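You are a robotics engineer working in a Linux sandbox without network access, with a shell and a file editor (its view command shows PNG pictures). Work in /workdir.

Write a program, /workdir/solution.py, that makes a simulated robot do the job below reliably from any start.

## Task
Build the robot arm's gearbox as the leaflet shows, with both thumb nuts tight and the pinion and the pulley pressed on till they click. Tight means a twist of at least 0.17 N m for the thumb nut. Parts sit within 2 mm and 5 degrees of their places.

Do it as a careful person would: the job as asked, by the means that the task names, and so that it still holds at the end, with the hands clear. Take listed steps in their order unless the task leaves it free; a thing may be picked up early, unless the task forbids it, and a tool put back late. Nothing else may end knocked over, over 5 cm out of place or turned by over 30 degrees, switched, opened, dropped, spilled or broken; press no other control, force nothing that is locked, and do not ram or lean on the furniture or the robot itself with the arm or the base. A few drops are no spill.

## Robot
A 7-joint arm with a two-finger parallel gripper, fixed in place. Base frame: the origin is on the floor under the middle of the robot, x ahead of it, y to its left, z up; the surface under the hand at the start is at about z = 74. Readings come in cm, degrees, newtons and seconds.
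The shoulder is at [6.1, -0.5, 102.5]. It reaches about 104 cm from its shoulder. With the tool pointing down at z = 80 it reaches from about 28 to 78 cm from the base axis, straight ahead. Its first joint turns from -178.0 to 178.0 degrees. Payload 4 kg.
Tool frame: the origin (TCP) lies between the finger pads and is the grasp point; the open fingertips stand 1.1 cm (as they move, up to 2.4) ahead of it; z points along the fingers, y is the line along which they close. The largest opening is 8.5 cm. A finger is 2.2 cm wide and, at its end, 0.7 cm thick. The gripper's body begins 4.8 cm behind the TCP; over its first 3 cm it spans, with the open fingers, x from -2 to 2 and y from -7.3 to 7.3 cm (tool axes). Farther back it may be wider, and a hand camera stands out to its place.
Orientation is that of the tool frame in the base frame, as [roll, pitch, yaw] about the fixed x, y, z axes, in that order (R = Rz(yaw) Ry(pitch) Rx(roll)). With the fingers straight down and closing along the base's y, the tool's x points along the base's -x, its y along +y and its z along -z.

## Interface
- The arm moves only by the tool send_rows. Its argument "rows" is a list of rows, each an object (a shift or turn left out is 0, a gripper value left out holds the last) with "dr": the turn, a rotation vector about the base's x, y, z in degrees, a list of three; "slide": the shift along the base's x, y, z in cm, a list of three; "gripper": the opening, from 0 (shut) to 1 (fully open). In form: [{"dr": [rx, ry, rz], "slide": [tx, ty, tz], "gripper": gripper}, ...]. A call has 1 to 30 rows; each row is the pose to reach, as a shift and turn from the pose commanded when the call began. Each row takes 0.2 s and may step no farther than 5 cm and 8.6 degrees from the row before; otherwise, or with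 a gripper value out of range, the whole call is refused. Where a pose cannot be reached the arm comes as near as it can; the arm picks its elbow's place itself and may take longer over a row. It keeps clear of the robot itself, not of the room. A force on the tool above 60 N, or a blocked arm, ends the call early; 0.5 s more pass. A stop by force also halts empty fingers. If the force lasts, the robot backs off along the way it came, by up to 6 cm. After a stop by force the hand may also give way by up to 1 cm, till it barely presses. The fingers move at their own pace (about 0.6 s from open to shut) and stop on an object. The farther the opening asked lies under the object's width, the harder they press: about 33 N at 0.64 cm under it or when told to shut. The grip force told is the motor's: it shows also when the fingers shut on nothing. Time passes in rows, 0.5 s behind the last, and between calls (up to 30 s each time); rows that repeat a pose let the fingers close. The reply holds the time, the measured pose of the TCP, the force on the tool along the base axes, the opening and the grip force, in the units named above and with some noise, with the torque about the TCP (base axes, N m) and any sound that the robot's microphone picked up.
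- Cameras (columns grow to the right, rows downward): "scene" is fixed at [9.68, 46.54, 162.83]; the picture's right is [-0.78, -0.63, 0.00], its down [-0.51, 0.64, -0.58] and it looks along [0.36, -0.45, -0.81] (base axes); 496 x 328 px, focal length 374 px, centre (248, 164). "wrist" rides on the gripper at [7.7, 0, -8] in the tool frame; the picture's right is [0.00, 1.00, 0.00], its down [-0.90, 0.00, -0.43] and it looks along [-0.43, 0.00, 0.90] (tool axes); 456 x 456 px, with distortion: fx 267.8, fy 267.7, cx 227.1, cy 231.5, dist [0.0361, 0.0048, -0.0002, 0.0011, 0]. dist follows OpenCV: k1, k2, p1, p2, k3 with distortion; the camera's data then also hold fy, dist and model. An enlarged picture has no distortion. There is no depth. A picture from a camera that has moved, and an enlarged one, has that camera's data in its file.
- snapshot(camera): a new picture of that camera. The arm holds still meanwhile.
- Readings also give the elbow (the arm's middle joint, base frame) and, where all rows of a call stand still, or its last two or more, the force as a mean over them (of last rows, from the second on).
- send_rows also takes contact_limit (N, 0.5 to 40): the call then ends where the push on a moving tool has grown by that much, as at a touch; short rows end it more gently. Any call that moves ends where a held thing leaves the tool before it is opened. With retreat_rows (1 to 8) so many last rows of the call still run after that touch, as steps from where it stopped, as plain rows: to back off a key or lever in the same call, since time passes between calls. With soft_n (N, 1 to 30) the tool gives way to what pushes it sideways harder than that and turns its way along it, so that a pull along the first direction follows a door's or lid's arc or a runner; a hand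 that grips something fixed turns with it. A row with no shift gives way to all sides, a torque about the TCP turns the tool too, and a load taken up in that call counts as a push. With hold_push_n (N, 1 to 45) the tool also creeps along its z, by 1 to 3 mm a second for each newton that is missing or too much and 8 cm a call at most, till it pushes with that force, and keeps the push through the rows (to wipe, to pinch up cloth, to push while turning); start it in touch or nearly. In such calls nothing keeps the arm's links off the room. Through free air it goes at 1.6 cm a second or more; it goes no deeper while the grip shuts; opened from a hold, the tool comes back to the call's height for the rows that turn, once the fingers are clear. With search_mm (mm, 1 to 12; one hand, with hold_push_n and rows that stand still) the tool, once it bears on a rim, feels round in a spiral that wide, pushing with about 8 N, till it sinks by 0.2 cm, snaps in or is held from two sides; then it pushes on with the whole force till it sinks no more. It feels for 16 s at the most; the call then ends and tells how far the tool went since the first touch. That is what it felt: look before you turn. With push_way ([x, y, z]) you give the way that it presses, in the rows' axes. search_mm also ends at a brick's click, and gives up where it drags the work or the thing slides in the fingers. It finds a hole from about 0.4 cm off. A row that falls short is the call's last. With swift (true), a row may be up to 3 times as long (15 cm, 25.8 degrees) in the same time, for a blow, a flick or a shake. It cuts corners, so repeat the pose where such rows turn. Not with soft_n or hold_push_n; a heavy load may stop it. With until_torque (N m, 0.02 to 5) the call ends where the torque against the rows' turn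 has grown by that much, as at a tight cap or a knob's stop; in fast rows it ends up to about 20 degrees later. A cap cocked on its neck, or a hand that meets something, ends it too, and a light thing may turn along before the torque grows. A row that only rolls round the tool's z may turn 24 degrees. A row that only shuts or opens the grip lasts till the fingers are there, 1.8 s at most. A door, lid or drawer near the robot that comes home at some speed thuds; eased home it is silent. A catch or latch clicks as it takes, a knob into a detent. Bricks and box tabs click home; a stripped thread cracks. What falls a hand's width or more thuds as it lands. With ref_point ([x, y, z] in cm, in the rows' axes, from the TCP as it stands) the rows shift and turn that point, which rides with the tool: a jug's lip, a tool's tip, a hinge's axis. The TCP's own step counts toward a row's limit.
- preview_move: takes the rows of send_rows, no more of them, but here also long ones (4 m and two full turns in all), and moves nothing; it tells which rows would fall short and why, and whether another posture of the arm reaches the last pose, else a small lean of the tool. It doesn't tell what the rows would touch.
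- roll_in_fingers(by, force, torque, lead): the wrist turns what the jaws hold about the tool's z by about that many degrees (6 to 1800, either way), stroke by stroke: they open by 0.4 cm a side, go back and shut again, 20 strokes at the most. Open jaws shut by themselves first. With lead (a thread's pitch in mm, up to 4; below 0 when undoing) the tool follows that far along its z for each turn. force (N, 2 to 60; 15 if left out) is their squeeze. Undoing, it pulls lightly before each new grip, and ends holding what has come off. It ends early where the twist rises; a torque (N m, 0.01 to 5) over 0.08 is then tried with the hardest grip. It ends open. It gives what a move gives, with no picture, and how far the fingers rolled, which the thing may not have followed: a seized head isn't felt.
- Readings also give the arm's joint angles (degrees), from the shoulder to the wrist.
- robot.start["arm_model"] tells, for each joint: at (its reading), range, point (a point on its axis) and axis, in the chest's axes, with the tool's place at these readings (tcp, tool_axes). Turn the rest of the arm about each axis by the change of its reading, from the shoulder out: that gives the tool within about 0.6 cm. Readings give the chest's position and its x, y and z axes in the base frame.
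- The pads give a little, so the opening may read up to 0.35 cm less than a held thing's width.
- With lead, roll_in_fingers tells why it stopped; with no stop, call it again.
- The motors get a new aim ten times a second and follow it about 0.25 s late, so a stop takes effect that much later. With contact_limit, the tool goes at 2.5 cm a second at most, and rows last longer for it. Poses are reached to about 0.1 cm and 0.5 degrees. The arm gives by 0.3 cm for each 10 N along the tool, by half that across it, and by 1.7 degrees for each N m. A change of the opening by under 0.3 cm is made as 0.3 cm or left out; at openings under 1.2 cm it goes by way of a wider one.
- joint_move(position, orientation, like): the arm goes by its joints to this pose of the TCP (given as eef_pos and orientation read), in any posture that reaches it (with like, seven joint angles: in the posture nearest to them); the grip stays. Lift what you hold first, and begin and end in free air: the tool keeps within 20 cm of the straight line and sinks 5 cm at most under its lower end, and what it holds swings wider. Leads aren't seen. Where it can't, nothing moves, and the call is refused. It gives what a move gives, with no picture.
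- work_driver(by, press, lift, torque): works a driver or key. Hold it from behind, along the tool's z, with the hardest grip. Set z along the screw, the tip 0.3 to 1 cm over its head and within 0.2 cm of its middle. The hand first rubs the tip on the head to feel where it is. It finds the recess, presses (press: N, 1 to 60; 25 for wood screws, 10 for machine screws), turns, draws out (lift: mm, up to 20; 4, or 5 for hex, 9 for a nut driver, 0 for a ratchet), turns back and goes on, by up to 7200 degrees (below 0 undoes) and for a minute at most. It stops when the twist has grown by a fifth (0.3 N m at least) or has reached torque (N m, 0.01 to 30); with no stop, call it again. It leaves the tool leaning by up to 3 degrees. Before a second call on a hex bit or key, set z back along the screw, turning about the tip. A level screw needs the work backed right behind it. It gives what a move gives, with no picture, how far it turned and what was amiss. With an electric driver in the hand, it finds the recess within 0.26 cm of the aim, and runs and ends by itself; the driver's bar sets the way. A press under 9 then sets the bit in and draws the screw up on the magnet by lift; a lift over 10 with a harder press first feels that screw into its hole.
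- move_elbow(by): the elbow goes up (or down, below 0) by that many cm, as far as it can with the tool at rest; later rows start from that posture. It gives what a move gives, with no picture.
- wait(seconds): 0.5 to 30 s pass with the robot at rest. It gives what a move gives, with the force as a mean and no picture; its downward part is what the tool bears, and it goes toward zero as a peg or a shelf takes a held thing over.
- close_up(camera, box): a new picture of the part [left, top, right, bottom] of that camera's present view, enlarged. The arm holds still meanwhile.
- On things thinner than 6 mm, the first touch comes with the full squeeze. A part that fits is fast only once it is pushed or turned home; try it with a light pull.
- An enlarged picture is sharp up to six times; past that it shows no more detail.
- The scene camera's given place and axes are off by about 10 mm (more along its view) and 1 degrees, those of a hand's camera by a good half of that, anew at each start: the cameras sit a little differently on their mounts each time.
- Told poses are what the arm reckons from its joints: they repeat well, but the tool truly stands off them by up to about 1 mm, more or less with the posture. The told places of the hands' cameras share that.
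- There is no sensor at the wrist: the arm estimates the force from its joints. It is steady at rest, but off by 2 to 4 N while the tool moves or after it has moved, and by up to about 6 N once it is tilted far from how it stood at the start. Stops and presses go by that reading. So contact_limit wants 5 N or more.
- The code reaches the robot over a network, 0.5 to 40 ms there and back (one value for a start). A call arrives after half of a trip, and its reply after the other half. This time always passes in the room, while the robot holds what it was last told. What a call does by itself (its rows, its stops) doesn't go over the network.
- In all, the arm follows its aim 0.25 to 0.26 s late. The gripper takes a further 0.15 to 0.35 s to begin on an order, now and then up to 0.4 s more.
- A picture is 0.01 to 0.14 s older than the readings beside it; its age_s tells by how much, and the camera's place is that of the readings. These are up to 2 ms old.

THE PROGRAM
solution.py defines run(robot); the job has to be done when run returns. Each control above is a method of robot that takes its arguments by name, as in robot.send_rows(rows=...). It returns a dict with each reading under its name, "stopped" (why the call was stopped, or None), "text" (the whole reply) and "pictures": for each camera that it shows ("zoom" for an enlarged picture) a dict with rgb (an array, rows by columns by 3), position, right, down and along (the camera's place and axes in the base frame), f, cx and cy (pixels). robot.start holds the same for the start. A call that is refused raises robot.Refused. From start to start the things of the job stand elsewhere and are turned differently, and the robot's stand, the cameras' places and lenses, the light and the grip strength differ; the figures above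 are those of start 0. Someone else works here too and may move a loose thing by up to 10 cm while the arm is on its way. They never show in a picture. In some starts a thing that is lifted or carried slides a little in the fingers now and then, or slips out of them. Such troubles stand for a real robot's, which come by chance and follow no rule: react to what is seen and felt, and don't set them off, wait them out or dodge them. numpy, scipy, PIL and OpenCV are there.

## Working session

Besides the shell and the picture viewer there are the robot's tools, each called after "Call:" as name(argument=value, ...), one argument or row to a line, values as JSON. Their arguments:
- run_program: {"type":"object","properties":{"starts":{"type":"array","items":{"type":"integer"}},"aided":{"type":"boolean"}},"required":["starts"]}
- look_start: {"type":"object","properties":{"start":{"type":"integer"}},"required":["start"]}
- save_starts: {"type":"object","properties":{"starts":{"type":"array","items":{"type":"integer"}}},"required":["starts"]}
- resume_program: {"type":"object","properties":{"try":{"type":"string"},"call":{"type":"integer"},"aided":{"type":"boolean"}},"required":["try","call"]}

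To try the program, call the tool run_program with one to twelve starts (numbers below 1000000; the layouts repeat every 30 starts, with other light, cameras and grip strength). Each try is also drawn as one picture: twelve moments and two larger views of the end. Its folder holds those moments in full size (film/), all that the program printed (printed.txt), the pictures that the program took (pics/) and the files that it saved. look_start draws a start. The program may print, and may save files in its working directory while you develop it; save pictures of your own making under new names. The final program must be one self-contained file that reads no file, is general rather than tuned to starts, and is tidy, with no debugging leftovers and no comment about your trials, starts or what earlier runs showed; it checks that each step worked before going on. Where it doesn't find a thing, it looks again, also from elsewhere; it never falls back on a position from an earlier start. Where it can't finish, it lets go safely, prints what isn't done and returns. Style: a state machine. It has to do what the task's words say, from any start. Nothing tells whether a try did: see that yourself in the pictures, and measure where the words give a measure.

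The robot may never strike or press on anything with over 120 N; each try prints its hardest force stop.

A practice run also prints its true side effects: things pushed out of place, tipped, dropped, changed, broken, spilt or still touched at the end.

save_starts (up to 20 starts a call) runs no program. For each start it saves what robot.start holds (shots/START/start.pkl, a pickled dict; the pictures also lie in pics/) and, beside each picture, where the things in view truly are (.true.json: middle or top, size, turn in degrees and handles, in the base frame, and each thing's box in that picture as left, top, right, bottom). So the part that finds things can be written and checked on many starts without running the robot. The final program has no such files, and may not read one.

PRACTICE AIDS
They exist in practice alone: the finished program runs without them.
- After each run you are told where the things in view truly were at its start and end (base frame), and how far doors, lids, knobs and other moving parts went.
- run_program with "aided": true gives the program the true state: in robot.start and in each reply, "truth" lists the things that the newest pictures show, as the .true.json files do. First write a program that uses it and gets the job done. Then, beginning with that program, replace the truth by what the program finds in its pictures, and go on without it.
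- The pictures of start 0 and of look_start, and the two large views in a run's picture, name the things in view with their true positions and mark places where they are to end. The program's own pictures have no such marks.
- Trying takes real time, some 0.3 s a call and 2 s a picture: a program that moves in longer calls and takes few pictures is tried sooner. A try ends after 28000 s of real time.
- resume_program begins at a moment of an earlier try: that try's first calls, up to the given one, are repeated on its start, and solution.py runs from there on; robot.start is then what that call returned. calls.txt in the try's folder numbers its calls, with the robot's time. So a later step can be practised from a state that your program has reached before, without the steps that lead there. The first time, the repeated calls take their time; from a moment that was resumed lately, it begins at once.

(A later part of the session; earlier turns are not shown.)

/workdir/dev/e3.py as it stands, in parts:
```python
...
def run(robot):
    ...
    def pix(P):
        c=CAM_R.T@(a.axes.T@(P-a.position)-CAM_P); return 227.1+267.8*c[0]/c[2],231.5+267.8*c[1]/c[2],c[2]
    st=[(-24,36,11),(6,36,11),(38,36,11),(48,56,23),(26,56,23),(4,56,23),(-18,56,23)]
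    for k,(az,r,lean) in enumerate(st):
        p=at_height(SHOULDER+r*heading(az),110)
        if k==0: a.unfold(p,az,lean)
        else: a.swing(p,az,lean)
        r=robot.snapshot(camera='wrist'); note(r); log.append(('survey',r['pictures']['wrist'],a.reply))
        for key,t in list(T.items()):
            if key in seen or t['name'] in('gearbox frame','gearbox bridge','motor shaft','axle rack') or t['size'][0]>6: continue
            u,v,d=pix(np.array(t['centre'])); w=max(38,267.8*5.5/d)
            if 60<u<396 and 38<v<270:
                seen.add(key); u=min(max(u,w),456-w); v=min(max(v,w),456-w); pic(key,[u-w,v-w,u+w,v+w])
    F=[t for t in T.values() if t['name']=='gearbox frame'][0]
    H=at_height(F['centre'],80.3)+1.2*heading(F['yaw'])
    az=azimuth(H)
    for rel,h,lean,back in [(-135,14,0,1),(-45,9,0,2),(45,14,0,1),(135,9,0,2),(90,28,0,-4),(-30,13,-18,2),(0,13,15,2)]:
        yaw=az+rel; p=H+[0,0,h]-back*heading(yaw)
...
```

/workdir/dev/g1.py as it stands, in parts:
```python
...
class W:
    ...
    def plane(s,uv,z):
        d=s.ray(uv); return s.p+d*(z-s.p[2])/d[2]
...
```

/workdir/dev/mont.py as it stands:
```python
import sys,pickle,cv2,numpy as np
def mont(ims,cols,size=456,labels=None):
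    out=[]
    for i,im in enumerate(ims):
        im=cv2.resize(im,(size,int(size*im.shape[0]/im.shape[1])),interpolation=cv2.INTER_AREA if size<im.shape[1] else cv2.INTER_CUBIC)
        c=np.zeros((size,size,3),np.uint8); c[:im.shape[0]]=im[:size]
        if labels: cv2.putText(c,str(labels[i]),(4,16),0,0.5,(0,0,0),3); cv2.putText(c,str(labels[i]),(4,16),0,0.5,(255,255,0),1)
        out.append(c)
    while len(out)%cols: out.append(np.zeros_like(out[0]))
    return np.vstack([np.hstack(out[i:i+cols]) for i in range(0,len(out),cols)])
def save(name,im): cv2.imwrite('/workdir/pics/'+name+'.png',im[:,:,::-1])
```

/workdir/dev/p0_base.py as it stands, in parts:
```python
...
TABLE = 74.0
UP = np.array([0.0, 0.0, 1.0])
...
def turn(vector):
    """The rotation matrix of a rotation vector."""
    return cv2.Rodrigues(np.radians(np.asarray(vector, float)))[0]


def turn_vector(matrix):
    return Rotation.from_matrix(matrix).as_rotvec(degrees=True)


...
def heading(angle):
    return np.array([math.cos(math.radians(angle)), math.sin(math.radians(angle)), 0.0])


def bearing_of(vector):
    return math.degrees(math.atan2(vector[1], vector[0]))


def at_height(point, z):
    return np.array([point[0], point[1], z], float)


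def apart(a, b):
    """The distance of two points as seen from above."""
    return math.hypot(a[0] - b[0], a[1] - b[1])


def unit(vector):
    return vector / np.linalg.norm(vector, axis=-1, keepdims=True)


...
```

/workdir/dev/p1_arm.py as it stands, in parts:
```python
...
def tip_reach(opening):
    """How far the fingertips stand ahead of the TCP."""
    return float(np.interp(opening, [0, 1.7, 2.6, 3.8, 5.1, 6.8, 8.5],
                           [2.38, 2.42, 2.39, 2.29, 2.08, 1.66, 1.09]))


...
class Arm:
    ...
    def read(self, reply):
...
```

```bash
cd /workdir
cat > dev/p2_shapes.py <<'EOF'

# ---------------------------------------------------------------- shapes

class Shape:
    """A body in its own axes (z up from its foot): its solid, and the edges a picture shows."""

    SPACING = 0.09
    SKIN = 0.03
    MARCH = np.r_[0.1, 0.2, 0.32, 0.46, np.arange(0.62, 9.0, 0.25)]

    def __init__(self):
        self.drums, self.slabs, self.bores, self.lines = [], [], [], []

    def line(self, start, end, weight=1.0, spacing=SPACING):
        span = np.subtract(end, start, dtype=float)
        count = max(2, round(np.linalg.norm(span) / spacing))
        points = start + span * ((np.arange(count) + 0.5) / count)[:, None]
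        return np.column_stack([points, np.tile(unit(span), (count, 1)), np.full(count, weight)])

    def ring(self, radius, z, x=0.0, weight=1.0):
        angle = np.linspace(0, 2 * np.pi, max(24, round(2 * np.pi * radius / self.SPACING)), endpoint=False)
        c, s, one = np.cos(angle), np.sin(angle), np.ones_like(angle)
        self.lines.append(np.column_stack([x + radius * c, radius * s, z * one, -s, c, 0 * one, weight * one]))
        return self

    def drum(self, radius, low, high, x=0.0, bevels=(0.0, 0.0)):
        """An upright cylinder, with the bevels of its lower and upper rim."""
        self.drums.append((x, radius, low, high, bevels, True))
        for z, bevel, inward in ((low, bevels[0], 1), (high, bevels[1], -1)):
            self.ring(radius - bevel, z, x)
            if bevel:
                self.ring(radius, z + inward * bevel, x, 0.6)
        return self

    def bore(self, radius, low, high, x=0.0, bevel=0.0):
        self.bores.append((x, radius, low, high, bevel))
        for z, inward in ((low, 1), (high, -1)):
            self.ring(radius, z + inward * bevel, x)
            if bevel:
                self.ring(radius + bevel, z, x, 0.4)
        return self

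    def gear(self, teeth, root, tip, low, high):
        self.drums.append((0.0, (root + tip) / 2 - 0.1, low, high, (0.0, 0.0), False))
        for k in range(teeth):
            spin = turn([0, 0, 360 * k / teeth])
            for z, inward in ((low, 1), (high, -1)):
                for side in (-1, 1):
                    flank = [root, side * 0.12, z + inward * 0.04], [tip, side * 0.03, z + inward * 0.04]
                    self.lines.append(self.line(spin @ flank[0], spin @ flank[1], 0.7))
                gap = turn([0, 0, 180 / teeth]) @ spin
                self.lines.append(self.line(gap @ [root, -0.08, z], gap @ [root, 0.08, z], 0.7))
        return self

    def slab(self, low, high):
        """A box between two corners."""
        self.slabs.append((np.array(low, float), np.array(high, float)))
        corners = [(low[0], low[1]), (high[0], low[1]), (high[0], high[1]), (low[0], high[1])]
        for z in (low[2], high[2]):
            for k in range(4):
                self.lines.append(self.line((*corners[k - 1], z), (*corners[k], z), 1.0, 0.2))
        return self

    def contains(self, points):
        x, y, z = np.moveaxis(points, -1, 0)
        inside = np.zeros(x.shape, bool)
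        for at, radius, low, high, bevels, _ in self.drums:
            room = radius - np.maximum(np.maximum(bevels[0] - (z - low), bevels[1] - (high - z)), 0)
            inside |= (np.hypot(x - at, y) < room - self.SKIN) & (z > low + self.SKIN) & (z < high - self.SKIN)
        for low, high in self.slabs:
            inside |= ((points > low + self.SKIN) & (points < high - self.SKIN)).all(-1)
        for at, radius, low, high, bevel in self.bores:
            room = radius + np.maximum(bevel - np.minimum(z - low, high - z), 0)
            inside &= ~((np.hypot(x - at, y) < room + self.SKIN) & (z > low - self.SKIN) & (z < high + self.SKIN))
        return inside

    def hides(self, points, eye):
        rays = unit(eye - points)
        return self.contains(points[:, None] + self.MARCH[:, None] * rays[:, None]).any(1)

    def edges(self, eye):
        """Rows of point, tangent and weight for the edges that can be seen from eye."""
        lines = list(self.lines)
        for x, radius, low, high, bevels, smooth in self.drums:
            if smooth and high - low > 0.5 and apart(eye, (x, 0)) > 0.12 * abs(eye[2]) + radius:
                way = bearing_of(eye - [x, 0, 0])
                spread = math.degrees(math.acos(radius / apart(eye, (x, 0))))
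                spacing = self.SPACING / (apart(eye, (x, 0)) / np.linalg.norm(eye - [x, 0, high]))
                for side in (-1, 1):
                    foot = [x, 0, 0] + radius * heading(way + side * spread)
                    lines.append(self.line(at_height(foot, low + bevels[0]),
                                           at_height(foot, high - bevels[1]), 1.0, spacing))
        lines = np.vstack(lines)
        return lines[~self.hides(lines[:, :3], eye)]

    def hulls(self):
        """The corner points of each convex piece."""
        rim = np.array([heading(a) for a in range(0, 360, 20)])
        for x, radius, low, high, _, smooth in self.drums:
            yield np.vstack([[x, 0, z] + (radius if smooth else radius + 0.3) * rim for z in (low, high)])
        for low, high in self.slabs:
            yield np.array([[x, y, z] for x in (low[0], high[0]) for y in (low[1], high[1])
                            for z in (low[2], high[2])])


@dataclass
class Thing:
    """A shape at a place."""
    kind: str
    position: np.ndarray
    axes: np.ndarray = field(default_factory=lambda: np.eye(3))
    score: float = 0.0
    shape: Shape = None

    def __post_init__(self):
        self.position = np.array(self.position, float)
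        self.shape = self.shape or SHAPES[self.kind]

    def world(self, points):
        return np.asarray(points, float) @ self.axes.T + self.position

    def local(self, points):
        return (np.asarray(points, float) - self.position) @ self.axes

    def moved(self, shift=(0, 0, 0), twist=(0, 0, 0), pivot=None):
        spin = turn(twist)
        pivot = self.position if pivot is None else pivot
        return Thing(self.kind, pivot + spin @ (self.position - pivot) + shift, spin @ self.axes,
                     self.score, self.shape)

    def edges(self, eye, screens=()):
        """Points, tangents and weights of the edges seen from eye, past the screening things."""
        lines = self.shape.edges(self.local(eye))
        points = self.world(lines[:, :3])
        seen = np.ones(len(points), bool)
        for screen in screens:
            seen &= ~screen.shape.hides(screen.local(points), screen.local(eye))
        return points[seen], lines[seen, 3:6] @ self.axes.T, lines[seen, 6]

    def hulls(self):
        return [self.world(points) for points in self.shape.hulls()]

    @property
    def yaw(self):
        return bearing_of(self.axes[:, 0])

    @property
    def tilt(self):
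        return math.degrees(math.acos(np.clip(self.axes[2, 2], -1, 1)))

    @property
    def middle(self):
        return self.world([0, 0, HEIGHTS[self.kind] / 2])


# Places along the frame, and heights over its foot.
MOTOR, AXLES, STUDS = -5.6, (-2.2, 1.2, 4.6), (-9.25, 9.25)
PLATE, BOSS, MOTOR_TOP, STUD_TOP = 6.2, 6.3, 7.6, 12.1
RACK_SLOTS, RACK_FLOOR = (-4.4, 0.0, 4.4), 0.4


def frame_shape():
    shape = Shape().slab((-10.4, -3.2, 5.2), (10.4, 3.2, PLATE))
    shape.slabs.append((np.array([-10.8, -4.0, 0.0]), np.array([10.8, 4.0, 0.4])))
    shape.ring(0.85, PLATE + 0.05, MOTOR).drum(0.25, BOSS, MOTOR_TOP, MOTOR, (0, 0.07))
    for x in AXLES:
        shape.ring(0.85, BOSS, x, 0.5).ring(0.5, BOSS, x, 0.7).ring(0.41, PLATE, x, 2.0)
    for x in STUDS:
        shape.drum(0.3, PLATE, STUD_TOP, x, (0, 0.1))
    return shape


def bridge_shape():
    shape = Shape().slab((-10.4, -2.4, 0), (10.4, 2.4, 1.0))
    for x in AXLES[:2]:
        shape.bore(0.43, 0, 1.0, x, 0.09)
    for x in STUDS:
        shape.bore(0.34, 0, 1.0, x, 0.09)
    shape.bores.append((AXLES[2], 1.77, 0.5, 1.2, 0.0))
    return shape.bore(1.09, 0, 0.5, AXLES[2]).ring(1.77, 0.9, AXLES[2]).ring(1.87, 1.0, AXLES[2], 0.6)


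def bearing_shape():
    shape = Shape().drum(1.75, 0, 1.0, bevels=(0.06, 0.06)).bore(0.85, 0, 1.0, bevel=0.065)
    for z in (0.0, 1.0):
        shape.ring(1.49, z, weight=2.0).ring(1.11, z, weight=2.0)
    return shape


def pulley_shape():
    shape = Shape().drum(1.7, 0, 0.15).drum(1.7, 1.27, 1.4)
    shape.drums.append((0.0, 1.48, 0.1, 1.3, (0.0, 0.0), True))
    return shape.ring(0.66, 0.0)


SHAPES = {
    "frame": frame_shape(),
    "bridge": bridge_shape(),
    "rack": Shape().slab((-6.6, -1.5, 0.3), (6.6, 1.5, 1.8)),
    "pinion": Shape().gear(10, 0.76, 1.16, 0, 1.4).bore(0.25, 0, 1.4, bevel=0.09),
    "axle": Shape().drum(0.4, 0, 5.8, bevels=(0.12, 0.12)),
    "double gear": Shape().gear(24, 2.16, 2.55, 0, 1.0).gear(10, 0.76, 1.16, 0.9, 2.3).bore(0.42, 0, 2.3, bevel=0.08),
    "output gear": Shape().gear(24, 2.16, 2.55, 0, 1.0).drum(0.82, 1.0, 2.7, bevels=(0, 0.07))
                          .drum(0.64, 2.7, 4.0, bevels=(0, 0.12)).ring(0.42, 0.0),
    "short spacer": Shape().drum(0.7, 0, 1.2).bore(0.42, 0, 1.2, bevel=0.08),
    "long spacer": Shape().drum(0.7, 0, 2.4).bore(0.42, 0, 2.4, bevel=0.08),
    "pillar": Shape().drum(0.85, 0, 3.7).bore(0.335, 0, 3.7, bevel=0.1),
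    "thumb nut": Shape().drum(1.08, 0.5, 1.4).drum(0.65, 0, 0.5).bore(0.32, 0, 1.4).ring(0.32, 1.4),
    "bearing": bearing_shape(),
    "pulley": pulley_shape(),
}
HEIGHTS = {kind: max(points[:, 2].max() for points in shape.hulls()) for kind, shape in SHAPES.items()}
RADII = {kind: max(np.hypot(points[:, 0], points[:, 1]).max() for points in shape.hulls())
         for kind, shape in SHAPES.items()}
TOOTH_PITCH = {"pinion": 36.0, "double gear": 15.0, "output gear": 15.0}


def finger_shape(opening):
    shape, tip = Shape(), tip_reach(opening)
    for side in (-1, 1):
        ys = sorted([side * (opening / 2 - 0.04), side * (opening / 2 + 1.4)])
        shape.slab((-1.25, ys[0], tip - 5.0), (1.25, ys[1], tip + 0.12))
    return shape


def hand_shape(opening):
    """Boxes round the fingers, their links, the body, the cameras and the wrist, in tool axes."""
    shape, tip, half = Shape(), tip_reach(opening), opening / 2
    knuckle = 6.0 + 0.16 * opening
    for wide, inner, outer, back, front in (
            (1.1, half, half + 0.75, tip - 3.8, tip),
            (0.9, half + 0.75, half + 1.45, tip - 3.8, tip - 0.5),
            (1.4, half, half + 2.6, tip - 5.6, tip - 3.7),
            (2.0, max(half - 1, 1.0), (half + 2.6 + knuckle) / 2, -4.8, tip - 5.6),
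            (2.0, 0.0, knuckle, -9.0, -4.8)):
        shape.slab((-wide, inner, back), (wide, outer, front)).slab((-wide, -outer, back), (wide, -inner, front))
    shape.slab((3.5, -2.4, -12.0), (11.0, 2.4, -6.6)).slab((-6.0, -2.0, -13.0), (-3.0, 2.0, -8.3))
    return shape.slab((-4.2, -4.4, -33.0), (4.2, 4.4, -7.8)).slab((3.5, -4.6, -17.0), (8.6, 4.6, -12.8))

EOF
cat > dev/p3_vision.py <<'EOF'

# ---------------------------------------------------------------- pictures

class View:
    """A picture and its camera. mount holds the camera's shift and turn against its told place."""

    def __init__(self, picture, mount):
        self.rgb = np.ascontiguousarray(picture["rgb"], np.uint8)
        self.size = np.array(self.rgb.shape[1::-1])
        self.focal = np.array([picture["f"], picture.get("fy", picture["f"])], float)
        self.centre = np.array([picture["cx"], picture["cy"]], float)
        self.dist = np.array(picture.get("dist", np.zeros(5)), float)
        self.told_eye = np.array(picture["position"], float)
        self.told_axes = Rotation.from_matrix(
            np.column_stack([picture["right"], picture["down"], picture["along"]])).as_matrix()
        self.tone = cv2.GaussianBlur(np.log(self.rgb.astype(np.float32) + 20), (0, 0), 0.8)
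        self.grains = {}
        self.remount(mount)

    def remount(self, mount):
        self.eye = self.told_eye + self.told_axes @ mount[:3]
        self.axes = self.told_axes @ turn(mount[3:])

    def bend(self, flat):
        x, y = flat[..., 0], flat[..., 1]
        k1, k2, p1, p2, k3 = self.dist
        r2 = np.minimum(x * x + y * y, 3.0)
        gain = 1 + r2 * (k1 + r2 * (k2 + r2 * k3))
        return np.stack([x * gain + 2 * p1 * x * y + p2 * (r2 + 2 * x * x),
                         y * gain + p1 * (r2 + 2 * y * y) + 2 * p2 * x * y], -1)

    def project(self, points):
        local = (np.asarray(points, float) - self.eye) @ self.axes
        flat = local[..., :2] / np.maximum(local[..., 2:], 0.5)
        return (self.bend(flat) if self.dist.any() else flat) * self.focal + self.centre

    def rays(self, pixels):
        flat = seen = (np.asarray(pixels, float) - self.centre) / self.focal
        for _ in range(6 if self.dist.any() else 0):
            flat = flat + seen - self.bend(flat)
        return unit(np.concatenate([flat, np.ones_like(flat[..., :1])], -1) @ self.axes.T)

    def meet(self, pixels, point, normal=UP):
        """Where the pixels' rays meet a plane."""
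        rays = self.rays(pixels)
        return self.eye + rays * (((point - self.eye) @ normal) / (rays @ normal))[..., None]

    def shows(self, pixels, border=2):
        return ((pixels >= border) & (pixels < self.size - 1 - border)).all(-1)

    def scale(self, point):
        """Pixels per cm at a point."""
        return self.focal[0] / max((point - self.eye) @ self.axes[:, 2], 1.0)

    def sample(self, image, pixels):
        return cv2.remap(image, pixels.astype(np.float32), None, cv2.INTER_LINEAR,
                         borderMode=cv2.BORDER_REPLICATE)

    def outline(self, points, tangents):
        """The pixels of edge points and the edges' directions there."""
        pixels = self.project(points)
        return pixels, unit(self.project(points + 1e-3 * tangents) - pixels + 1e-12)

    def cover(self, things, margin=0):
        """A mask of what the things cover, widened by some pixels."""
        mask = np.zeros(self.rgb.shape[:2], np.uint8)
        for thing in things:
            for points in thing.hulls():
                pixels = np.clip(self.project(points), -4000, 4000).round().astype(np.int32)
                cv2.fillConvexPoly(mask, cv2.convexHull(pixels), 1)
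        return cv2.dilate(mask, disc(margin)) > 0

    def grain(self, shrink):
        if shrink not in self.grains:
            small = cv2.resize(self.tone, None, fx=1 / shrink, fy=1 / shrink, interpolation=cv2.INTER_AREA)
            self.grains[shrink] = edge_grain(small)
        return self.grains[shrink]


def disc(radius):
    size = 2 * int(round(radius)) + 1
    return cv2.getStructuringElement(cv2.MORPH_ELLIPSE, (size, size))


def edge_grain(tone):
    """Each pixel's edge direction as a doubled angle, as long as the edge is clear."""
    gx, gy = cv2.Scharr(tone, cv2.CV_32F, 1, 0) / 32, cv2.Scharr(tone, cv2.CV_32F, 0, 1) / 32
    power = (gx * gx + gy * gy).sum(2)
    floor = max(6 * float(np.median(power)), 4e-4)
    grain = np.dstack([(gy * gy - gx * gx).sum(2), -2 * (gx * gy).sum(2)]) / (power + floor)[..., None]
    return cv2.GaussianBlur(grain, (0, 0), 0.7)


def stencil(pixels, ways, weights):
    """Edges drawn in the manner of edge_grain, and the drawing's top left pixel."""
    corner = np.floor(pixels.min(0)).astype(int)
    cells = np.round(pixels - corner).astype(int)
    drawing = np.zeros((*(cells.max(0)[::-1] + 1), 2), np.float32)
    doubled = np.column_stack([ways[:, 0] ** 2 - ways[:, 1] ** 2, 2 * ways[:, 0] * ways[:, 1]])
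    np.add.at(drawing, (cells[:, 1], cells[:, 0]), doubled * (weights / weights.sum())[:, None])
    return drawing, corner


def match(view, guesses, reach, screens=(), normal=UP):
    """Slides each guess in a plane by up to reach; gives the one whose edges fit the picture best."""
    scale = view.scale(guesses[0].middle)
    shrink, best = max(1, round(scale / 30)), None
    grain, room = view.grain(shrink), max(1, round(reach * scale / shrink))
    for guess in guesses:
        points, tangents, weights = guess.edges(view.eye, screens)
        pixels, ways = view.outline(points, tangents)
        near = view.shows(pixels, -room * shrink)
        if near.sum() < 12:
            continue
        drawing, corner = stencil((pixels[near] + 0.5) / shrink - 0.5, ways[near], weights[near])
        size = tuple(int(n) + 2 * room for n in drawing.shape[1::-1])
        window = cv2.warpAffine(grain, np.float32([[1, 0, room - corner[0]], [0, 1, room - corner[1]]]),
                                size, flags=cv2.INTER_NEAREST)
        _, score, _, spot = cv2.minMaxLoc(cv2.matchTemplate(window, drawing, cv2.TM_CCORR))
        if best is None or score > best.score:
            anchor = points[near].mean(0)
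            pixel = view.project(anchor) + (np.array(spot) - room) * shrink
            best = guess.moved(view.meet(pixel, anchor, normal) - anchor)
            best.score = score
    return best or guesses[0].moved()


def find_edges(view, points, tangents, reach):
    """Looks across each edge for the picture's edge: its pixel, the normal and how clear it is."""
    pixels, ways = view.outline(points, tangents)
    normals = ways[:, ::-1] * [1, -1]
    steps = np.arange(-math.ceil(2 * reach) - 2, math.ceil(2 * reach) + 3) / 2
    across = pixels[:, None] + steps[:, None] * normals[:, None]
    strips = [view.sample(view.tone, across + k * ways[:, None]) for k in (-1.2, 0.0, 1.2)]
    profile = sum(strips) / 3
    slope = np.linalg.norm(profile[:, 2:] - profile[:, :-2], axis=2)
    askew = np.linalg.norm(strips[2] - strips[0], axis=2)[:, 1:-1] / 2.4
    steps = steps[1:-1]
    peaks = (slope[:, 1:-1] >= slope[:, :-2]) & (slope[:, 1:-1] > slope[:, 2:])
    merit = peaks * np.sqrt(slope[:, 1:-1]) * np.exp(-0.5 * (steps[1:-1] / reach) ** 2)
    rows, k = np.arange(len(pixels)), merit.argmax(1) + 1
    before, top, after = slope[rows, k - 1], slope[rows, k], slope[rows, k + 1]
    offset = steps[k] + np.clip(0.25 * (before - after) / np.minimum(before - 2 * top + after, -1e-9), -0.3, 0.3)
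    clear = top ** 2 / (top ** 2 + 6 * askew[rows, k] ** 2 + 0.02 ** 2)
    return pixels + offset[:, None] * normals, normals, clear * peaks.any(1) * view.shows(pixels, 3)


def refine(views, thing, slack, basis=np.eye(3), screens=(), prior=None):
    """Fits a thing to the edges in the views.

    slack tells how far it may plausibly lie from the prior: three shifts and three turns,
    along and about the columns of basis. Zero holds that freedom still.
    """
    slack, prior = np.maximum(np.array(slack, float), 1e-4), prior or thing
    for reach in (0.07, 0.05, 0.035, 0.03):
        pivot = thing.middle
        off = np.r_[(pivot - prior.middle) @ basis, turn_vector(thing.axes @ prior.axes.T) @ basis]
        rows, gaps, trust, total, agreed = [], [], [], 1e-9, 0.0
        for view in views:
            points, tangents, weights = thing.edges(view.eye, screens)
            if not len(points):
                continue
            scale = view.scale(pivot)
            found, normals, clear = find_edges(view, points, tangents, max(reach * scale, 1.5))
            pixels = view.project(points)
            motions = list(basis.T) + [np.radians(np.cross(axis, points - pivot)) for axis in basis.T]
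            unit_gap = max(0.01 * scale, 0.5)
            rows.append(np.column_stack([((view.project(points + 1e-3 * motion) - pixels) * normals).sum(1)
                                         for motion in motions]) * 1e3 / unit_gap)
            gaps.append(((found - pixels) * normals).sum(1) / unit_gap)
            trust.append(weights * clear / 6)
            total += (weights * view.shows(pixels, 3)).sum()
            agreed += (weights * clear * np.exp(-0.5 * (gaps[-1] / 1.6) ** 2)).sum()
        if not rows:
            return thing.moved()
        rows, gaps, trust, step = np.vstack(rows), np.hstack(gaps), np.hstack(trust), np.zeros(6)
        for width in (3.0, 2.0, 1.3, 1.3):
            weight = trust / (1 + ((gaps - rows @ step) / width) ** 2)
            step = np.linalg.solve((rows.T * weight) @ rows + np.diag(slack ** -2),
                                   (rows.T * weight) @ gaps - off * slack ** -2)
        thing = thing.moved(basis @ step[:3], basis @ step[3:], pivot)
        thing.score = agreed / total
    return thing


ON_TABLE = (1.0, 1.0, 0.03, 0, 0, 10.0)


def spins(thing):
    """The thing, turned through one tooth if it has teeth."""
    pitch = TOOTH_PITCH.get(thing.kind)
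    if not pitch:
        return [thing]
    return [thing.moved(twist=thing.axes[:, 2] * angle) for angle in np.arange(0, pitch, pitch / 5)]


def phase_small_teeth(view, thing, screens=()):
    """Turns a double gear by whole large teeth till its small teeth fit too."""
    if thing.kind != "double gear":
        return thing
    return match(view, [thing.moved(twist=thing.axes[:, 2] * 15 * k) for k in range(12)], 0.02, screens)


def locate(view, guess, reach, screens=()):
    """The pose of a thing that rests at the guess's height, within reach of it."""
    thing = match(view, spins(guess), reach, screens)
    thing = match(view, spins(thing), 0.15, screens)
    thing = refine([view], thing, ON_TABLE, screens=screens)
    return refine([view], phase_small_teeth(view, thing, screens), ON_TABLE, screens=screens)


def find_frame(views):
    """Finds the frame by its row of three dark holes, and tells its ends apart by its outline."""
    best = None
    for view in views:
        light = view.tone.mean(2)
        dark = cv2.morphologyEx(light, cv2.MORPH_BLACKHAT, disc(5))
        peaks = (dark == cv2.dilate(dark, disc(4))) & (dark > 0.25)
        pixels = np.argwhere(peaks)[np.argsort(-dark[peaks])[:150], ::-1].astype(float)
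        pixels = pixels[view.rays(pixels)[:, 2] < -0.5] if len(pixels) else pixels
        if len(pixels) < 3:
            continue
        spots = view.meet(pixels, (TABLE + PLATE) * UP)
        for i, j in np.argwhere(np.abs(np.linalg.norm(spots[:, None] - spots, axis=2) - 6.8) < 0.6):
            middle = (spots[i] + spots[j]) / 2
            if np.linalg.norm(spots - middle, axis=1).min() > 0.25:
                continue
            yaw, stretch = bearing_of(spots[j] - spots[i]), 6.8 / apart(spots[i], spots[j])
            beside = view.project([middle + a * heading(yaw) + b * heading(yaw + 90)
                                   for a in (-3.4, -1.7, 0, 1.7, 3.4) for b in (-1.8, 1.8)])
            if np.ptp(view.sample(light, beside[None])) > 0.6:
                continue
            middle = view.eye + (middle - view.eye) * (1 + stretch) / 2
            guess = Thing("frame", middle - AXLES[1] * heading(yaw) - PLATE * UP, turn([0, 0, yaw]))
            guess = match(view, [guess.moved(twist=UP * a, pivot=middle) for a in (-2, -1, 0, 1, 2)], 0.2)
            for _ in range(3):
                guess = refine([view], guess, (1, 1, 1, 0, 0, 3))
            if best is None or guess.score > best.score:
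                best = guess
    return best


def hole_pixels(view, frame, reach):
    """The pixels of the three axle holes' middles, or None."""
    holes = Shape()
    for x in AXLES:
        holes.ring(0.41, PLATE, x).ring(0.5, BOSS, x, 0.3).ring(0.85, BOSS, x, 0.2)
    middle = frame.world([AXLES[1], 0, PLATE])
    row = Thing("frame", frame.position, frame.axes, shape=holes)
    row = match(view, [row.moved((middle - view.eye) * grow, UP * angle, middle)
                       for grow in np.arange(-0.09, 0.091, 0.015) for angle in np.arange(-3, 3.1, 1.0)], reach)
    pixels = []
    for x in AXLES:
        single = Shape().ring(0.41, 0.0).ring(0.5, 0.1, weight=0.5).ring(0.85, 0.1, weight=0.3)
        hole = match(view, [Thing("axle", row.world([x, 0, PLATE]), shape=single)], 0.12)
        hole = refine([view], hole, (1, 1, 0.1, 0, 0, 0))
        pixels.append(view.project(hole.position))
        if hole.score < 0.3 or not view.shows(pixels[-1], 0.45 * view.scale(hole.position)):
            return None
    return np.array(pixels)


def solve_mount(sightings, frame, mount):
    """The camera mount and the frame pose that explain the holes in all views, and the misfit."""
    holes = np.array([[x, 0, PLATE] for x in AXLES])

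    def posed(values):
        return Thing("frame", values[6:9], turn([0, 0, values[9]]))

    def misfit(values):
        gaps = [values[:3] / 40, values[3:6] / 40, [(values[8] - TABLE) * 0.4]]
        for view, pixels in sightings:
            view.remount(values[:6])
            points = posed(values).world(holes)
            gap = (view.project(points) - pixels) / view.scale(points[1])
            gaps += [gap.mean(0), 3 * (gap - gap.mean(0)).ravel()]
        return np.concatenate(gaps)

    fit = least_squares(misfit, np.r_[mount, frame.position, frame.yaw], loss="soft_l1", f_scale=0.04)
    return fit.x[:6], posed(fit.x), float(np.sqrt(np.mean(misfit(fit.x)[7:] ** 2)))

EOF
cat > dev/tl.py <<'EOF'
import sys,glob,pickle,time; sys.path.insert(0,'/workdir/dev')
from mont import mont,save
for _f in sorted(glob.glob('/workdir/dev/p[0-9]_*.py')): exec(compile(open(_f).read(),_f,'exec'))
np.set_printoptions(precision=3,suppress=True,linewidth=200)
def draw(view,things,screens=(),g=0.75,up=1):
    im=np.clip(255*(view.rgb/255.)**g,0,255).astype(np.uint8).copy()
    if up!=1: im=cv2.resize(im,None,fx=up,fy=up,interpolation=cv2.INTER_CUBIC)
    for t in things:
        if t is None: continue
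        for u in (view.project(t.edges(view.eye,screens)[0])+.5)*up-.5:
            if abs(u).max()<3000: cv2.circle(im,(int(round(u[0])),int(round(u[1]))),1 if up==1 else 0,(255,0,255),-1)
    return im
KIND={'motor pinion':'pinion','steel axle':'axle','ball bearing':'bearing','belt pulley':'pulley','gearbox frame':'frame','gearbox bridge':'bridge','axle rack':'rack'}
EOF
cat > dev/t1.py <<'EOF'
from tl import *
out=[];C={}
for s in (4,8,9,10,15,17):
    L,T,S=pickle.load(open(f'/workdir/runs/008_start{s}/log.pkl','rb'))
    m=np.zeros(6); t0=time.time()
    V=[View(p,m) for t,p,r in L if t=='survey']
    F=find_frame(V[:3]); tf=[t for t in T if t['name']=='gearbox frame'][0]
    print(s,F.position,round(F.yaw,1),round(F.score,2),tf['centre'],tf['yaw'],round(time.time()-t0,1))
    F.position[2]=74
    sg=[]
    for t,p,r in L:
        if t=='cal':
            v=View(p,m); px=hole_pixels(v,F,2.5)
            if px is None: print('miss'); continue
            sg.append((v,px))
    m,F,e=solve_mount(sg,F,m); print('   ',m,F.position,round(F.yaw,2),round(e,3),round(time.time()-t0,1))
    C[s]=(m,F.position,F.yaw)
    for t,p,r in L:
        if isinstance(t,tuple):
            k=KIND.get(t[0],t[0])
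            if k not in SHAPES: continue
            v=View(p,m); t0=time.time(); g=Thing(k,at_height(t[1],74.4 if k=='axle' else 74)); th=locate(v,g.moved([.4,-.3,0]),1.2)
            print('       ',k[:9],(th.position-g.position).round(2),round(th.score,2),end='')
            if s==15: out.append(draw(v,[th],up=2)[200:712,200:712])
    print(round(time.time()-t0,2))
pickle.dump(C,open('/workdir/dev/cal.pkl','wb'))
save('a',mont(out,6,300))
EOF
python3 dev/t1.py | tr -s ' '
```

```text
4 [56.887 3.764 74.842] -2.0 0.64 [56.9, 3.8, 80.0] -2.0 3.3
 [-0.167 -0.186 0.881 0.12 0.09 0.718] [56.817 3.816 73.947] -2.44 0.022 8.0
 axle [ 0.05 -0.39 -0. ] 0.69 axle [ 0.04 -0.37 -0. ] 0.73 axle [-0.08 -0.36 -0. ] 0.75 pillar [-0.05 -0.17 -0.01] 0.87 pillar [ 0.08 -0.18 -0.02] 0.89 thumb nut [ 0.07 -0.21 -0. ] 0.65 double ge [ 0.17 -0.11 0. ] 0.43 bearing [ 0.09 -0.3 -0.06] 0.88 double ge [ 0.13 -0.18 0. ] 0.43 short spa [-0.15 -0.43 -0.01] 0.8 output ge [-0.02 -0.02 -0.01] 0.44 pinion [-0.02 -0.5 -0. ] 0.46 short spa [-0.13 -0.12 -0. ] 0.81 long spac [-0.26 -0.22 -0.01] 0.790.03
8 [48.136 34.731 73.325] 176.2 0.53 [48.4, 35.3, 80.0] 176.0 2.3
 [-0.588 0.15 -1.038 0.478 0.345 -0.035] [48.432 35.315 74.058] 176.29 0.01 6.8
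 axle [0.12 0. 0. ] 0.66 axle [ 0.13 -0.01 0. ] 0.7 axle [ 0.15 0.07 -0. ] 0.68 output ge [0.07 0.11 0.02] 0.38 short spa [ 0.06 0.05 -0. ] 0.83 pillar [ 0.13 0.03 -0.01] 0.82 bearing [ 0.05 -0. -0.02] 0.81 thumb nut [ 0.16 0.05 -0. ] 0.56 double ge [0.1 0.03 0. ] 0.43 double ge [ 0.03 -0.03 0. ] 0.42 pinion [0.2 0.04 0. ] 0.42 short spa [ 0.17 0. -0.01] 0.8 long spac [ 0.23 0.04 -0.02] 0.7 pillar [ 0.1 0.04 -0.01] 0.810.03
9 [52.399 12.877 74.171] -89.6 0.64 [52.5, 13.0, 80.0] -90.0 4.4
 [ 0.081 -0.061 0.502 0.475 -0.616 0.129] [52.568 13.058 74.029] -90.04 0.009 9.6
 axle [0.09 0.05 0. ] 0.65 axle [0.09 0.05 0. ] 0.66 axle [0.09 0.06 0. ] 0.7 double ge [ 0.06 -0. 0. ] 0.44 short spa [ 0.04 0.06 -0. ] 0.83 short spa [ 0.04 0.03 -0.01] 0.85 long spac [ 0.13 0.06 -0.02] 0.78 pillar [ 0.12 -0.02 -0.05] 0.79 double ge [0.13 0.09 0.01] 0.44 pinion [0.19 0.14 0. ] 0.45 output ge [ 0.14 -0. 0.01] 0.42 bearing [0.13 0.04 0.01] 0.85 pillar [ 0.06 -0.01 -0.04] 0.81 thumb nut [ 0.04 -0.03 -0.01] 0.670.04
10 [59.943 8.893 73.638] 89.4 0.57 [60.2, 8.5, 80.0] 89.0 3.6
 [ 0.056 -0.185 -0.274 0.18 -0.304 0.959] [60.167 8.502 73.965] 88.23 0.015 8.9
 axle [ 0.05 -0.11 0. ] 0.64 axle [-0.06 -0.06 0. ] 0.61 axle [-0.07 -0.01 0. ] 0.64 double ge [0.26 0.11 0.01] 0.41 short spa [ 0.04 0.08 -0.01] 0.7 short spa [ 0.24 -0.07 -0.01] 0.78 pillar [-0.1 -0.12 -0.03] 0.84 double ge [0.3 0.12 0.02] 0.4 bearing [ 0.22 0.01 -0. ] 0.76 pinion [-0.34 -0.13 0. ] 0.47 output ge [ 0.05 -0.43 0. ] 0.37 long spac [-0.11 0.15 -0.01] 0.75 pillar [-0.32 0.09 -0.04] 0.72 thumb nut [-0.31 0.2 -0.01] 0.630.03
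15 [44.644 7.995 73.607] -165.4 0.53 [45.3, 8.4, 80.0] -166.0 1.9
 [-0.324 -0.22 0.015 -0.022 -0.626 0.176] [45.268 8.434 73.991] -165.55 0.018 7.1
 axle [-0.15 0.11 0. ] 0.5 axle [-0.06 0.1 0. ] 0.5 axle [-0.08 0.07 -0. ] 0.58 short spa [-0.03 0.06 -0.01] 0.72 long spac [-0.02 0.05 -0.01] 0.67 pillar [-0.07 0.04 -0.02] 0.69 short spa [-0.16 -0.05 -0.01] 0.63 bearing [-0.07 0.06 -0.03] 0.61 double ge [-0.07 0.04 0. ] 0.34 output ge [ 0.03 -0.06 0.01] 0.31 pinion [ 0.01 0.04 -0. ] 0.41 double ge [-0.08 -0. -0. ] 0.33 pillar [ 0. -0.16 -0.03] 0.66 thumb nut [ 0.01 -0.11 -0.01] 0.60.04
17 [43.869 11.273 75.006] 171.2 0.65 [43.5, 10.9, 80.0] 171.0 3.5
 [0.19 0.166 1.01 0.077 0.132 0.242] [43.535 10.883 74.047] 171.08 0.009 8.6
 axle [-0.02 -0.03 0. ] 0.56 axle [ 0. -0.02 0. ] 0.57 axle [ 0.03 -0.02 0. ] 0.65 long spac [ 0.08 0.07 -0.03] 0.71 thumb nut [-0.03 -0.03 -0.01] 0.58 double ge [ 0.05 -0. 0.01] 0.31 short spa [-0. 0.01 0. ] 0.8 short spa [ 0.07 -0.04 -0. ] 0.85 pillar [ 0.04 -0.06 -0.04] 0.83 pinion [ 0. 0. -0.] 0.48 double ge [ 0.02 -0.04 0.01] 0.41 bearing [ 0.03 -0.05 0.01] 0.85 output ge [0.05 0.08 0.01] 0.43 pillar [ 0.03 -0.02 -0.02] 0.860.04
```

```bash
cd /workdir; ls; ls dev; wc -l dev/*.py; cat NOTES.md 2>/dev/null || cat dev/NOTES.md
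```

```text
NOTES.md
dev
k.py
lay.py
pics
runs
shots
solution.py
start0
V0.pkl
c1.py
c2.py
cal.pkl
e1.py
e2.py
e3.py
g1.py
g2.py
mont.py
p0_base.py
p1_arm.py
p2_shapes.py
p3_vision.py
t1.py
tl.py
xlib.py
   17 dev/c1.py
   42 dev/c2.py
   22 dev/e1.py
   33 dev/e2.py
   34 dev/e3.py
   94 dev/g1.py
   50 dev/g2.py
   11 dev/mont.py
   61 dev/p0_base.py
  134 dev/p1_arm.py
  239 dev/p2_shapes.py
  281 dev/p3_vision.py
   27 dev/t1.py
   13 dev/tl.py
   43 dev/xlib.py
 1101 total
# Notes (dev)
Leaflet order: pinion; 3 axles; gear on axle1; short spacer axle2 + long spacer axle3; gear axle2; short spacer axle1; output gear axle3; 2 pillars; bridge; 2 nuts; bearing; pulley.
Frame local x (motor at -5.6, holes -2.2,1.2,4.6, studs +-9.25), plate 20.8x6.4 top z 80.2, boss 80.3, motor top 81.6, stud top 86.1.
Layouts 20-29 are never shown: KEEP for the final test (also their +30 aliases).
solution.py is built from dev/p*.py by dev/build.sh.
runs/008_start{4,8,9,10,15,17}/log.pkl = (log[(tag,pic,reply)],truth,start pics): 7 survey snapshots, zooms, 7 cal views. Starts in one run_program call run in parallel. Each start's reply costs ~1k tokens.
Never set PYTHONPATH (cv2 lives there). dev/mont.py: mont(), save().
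```

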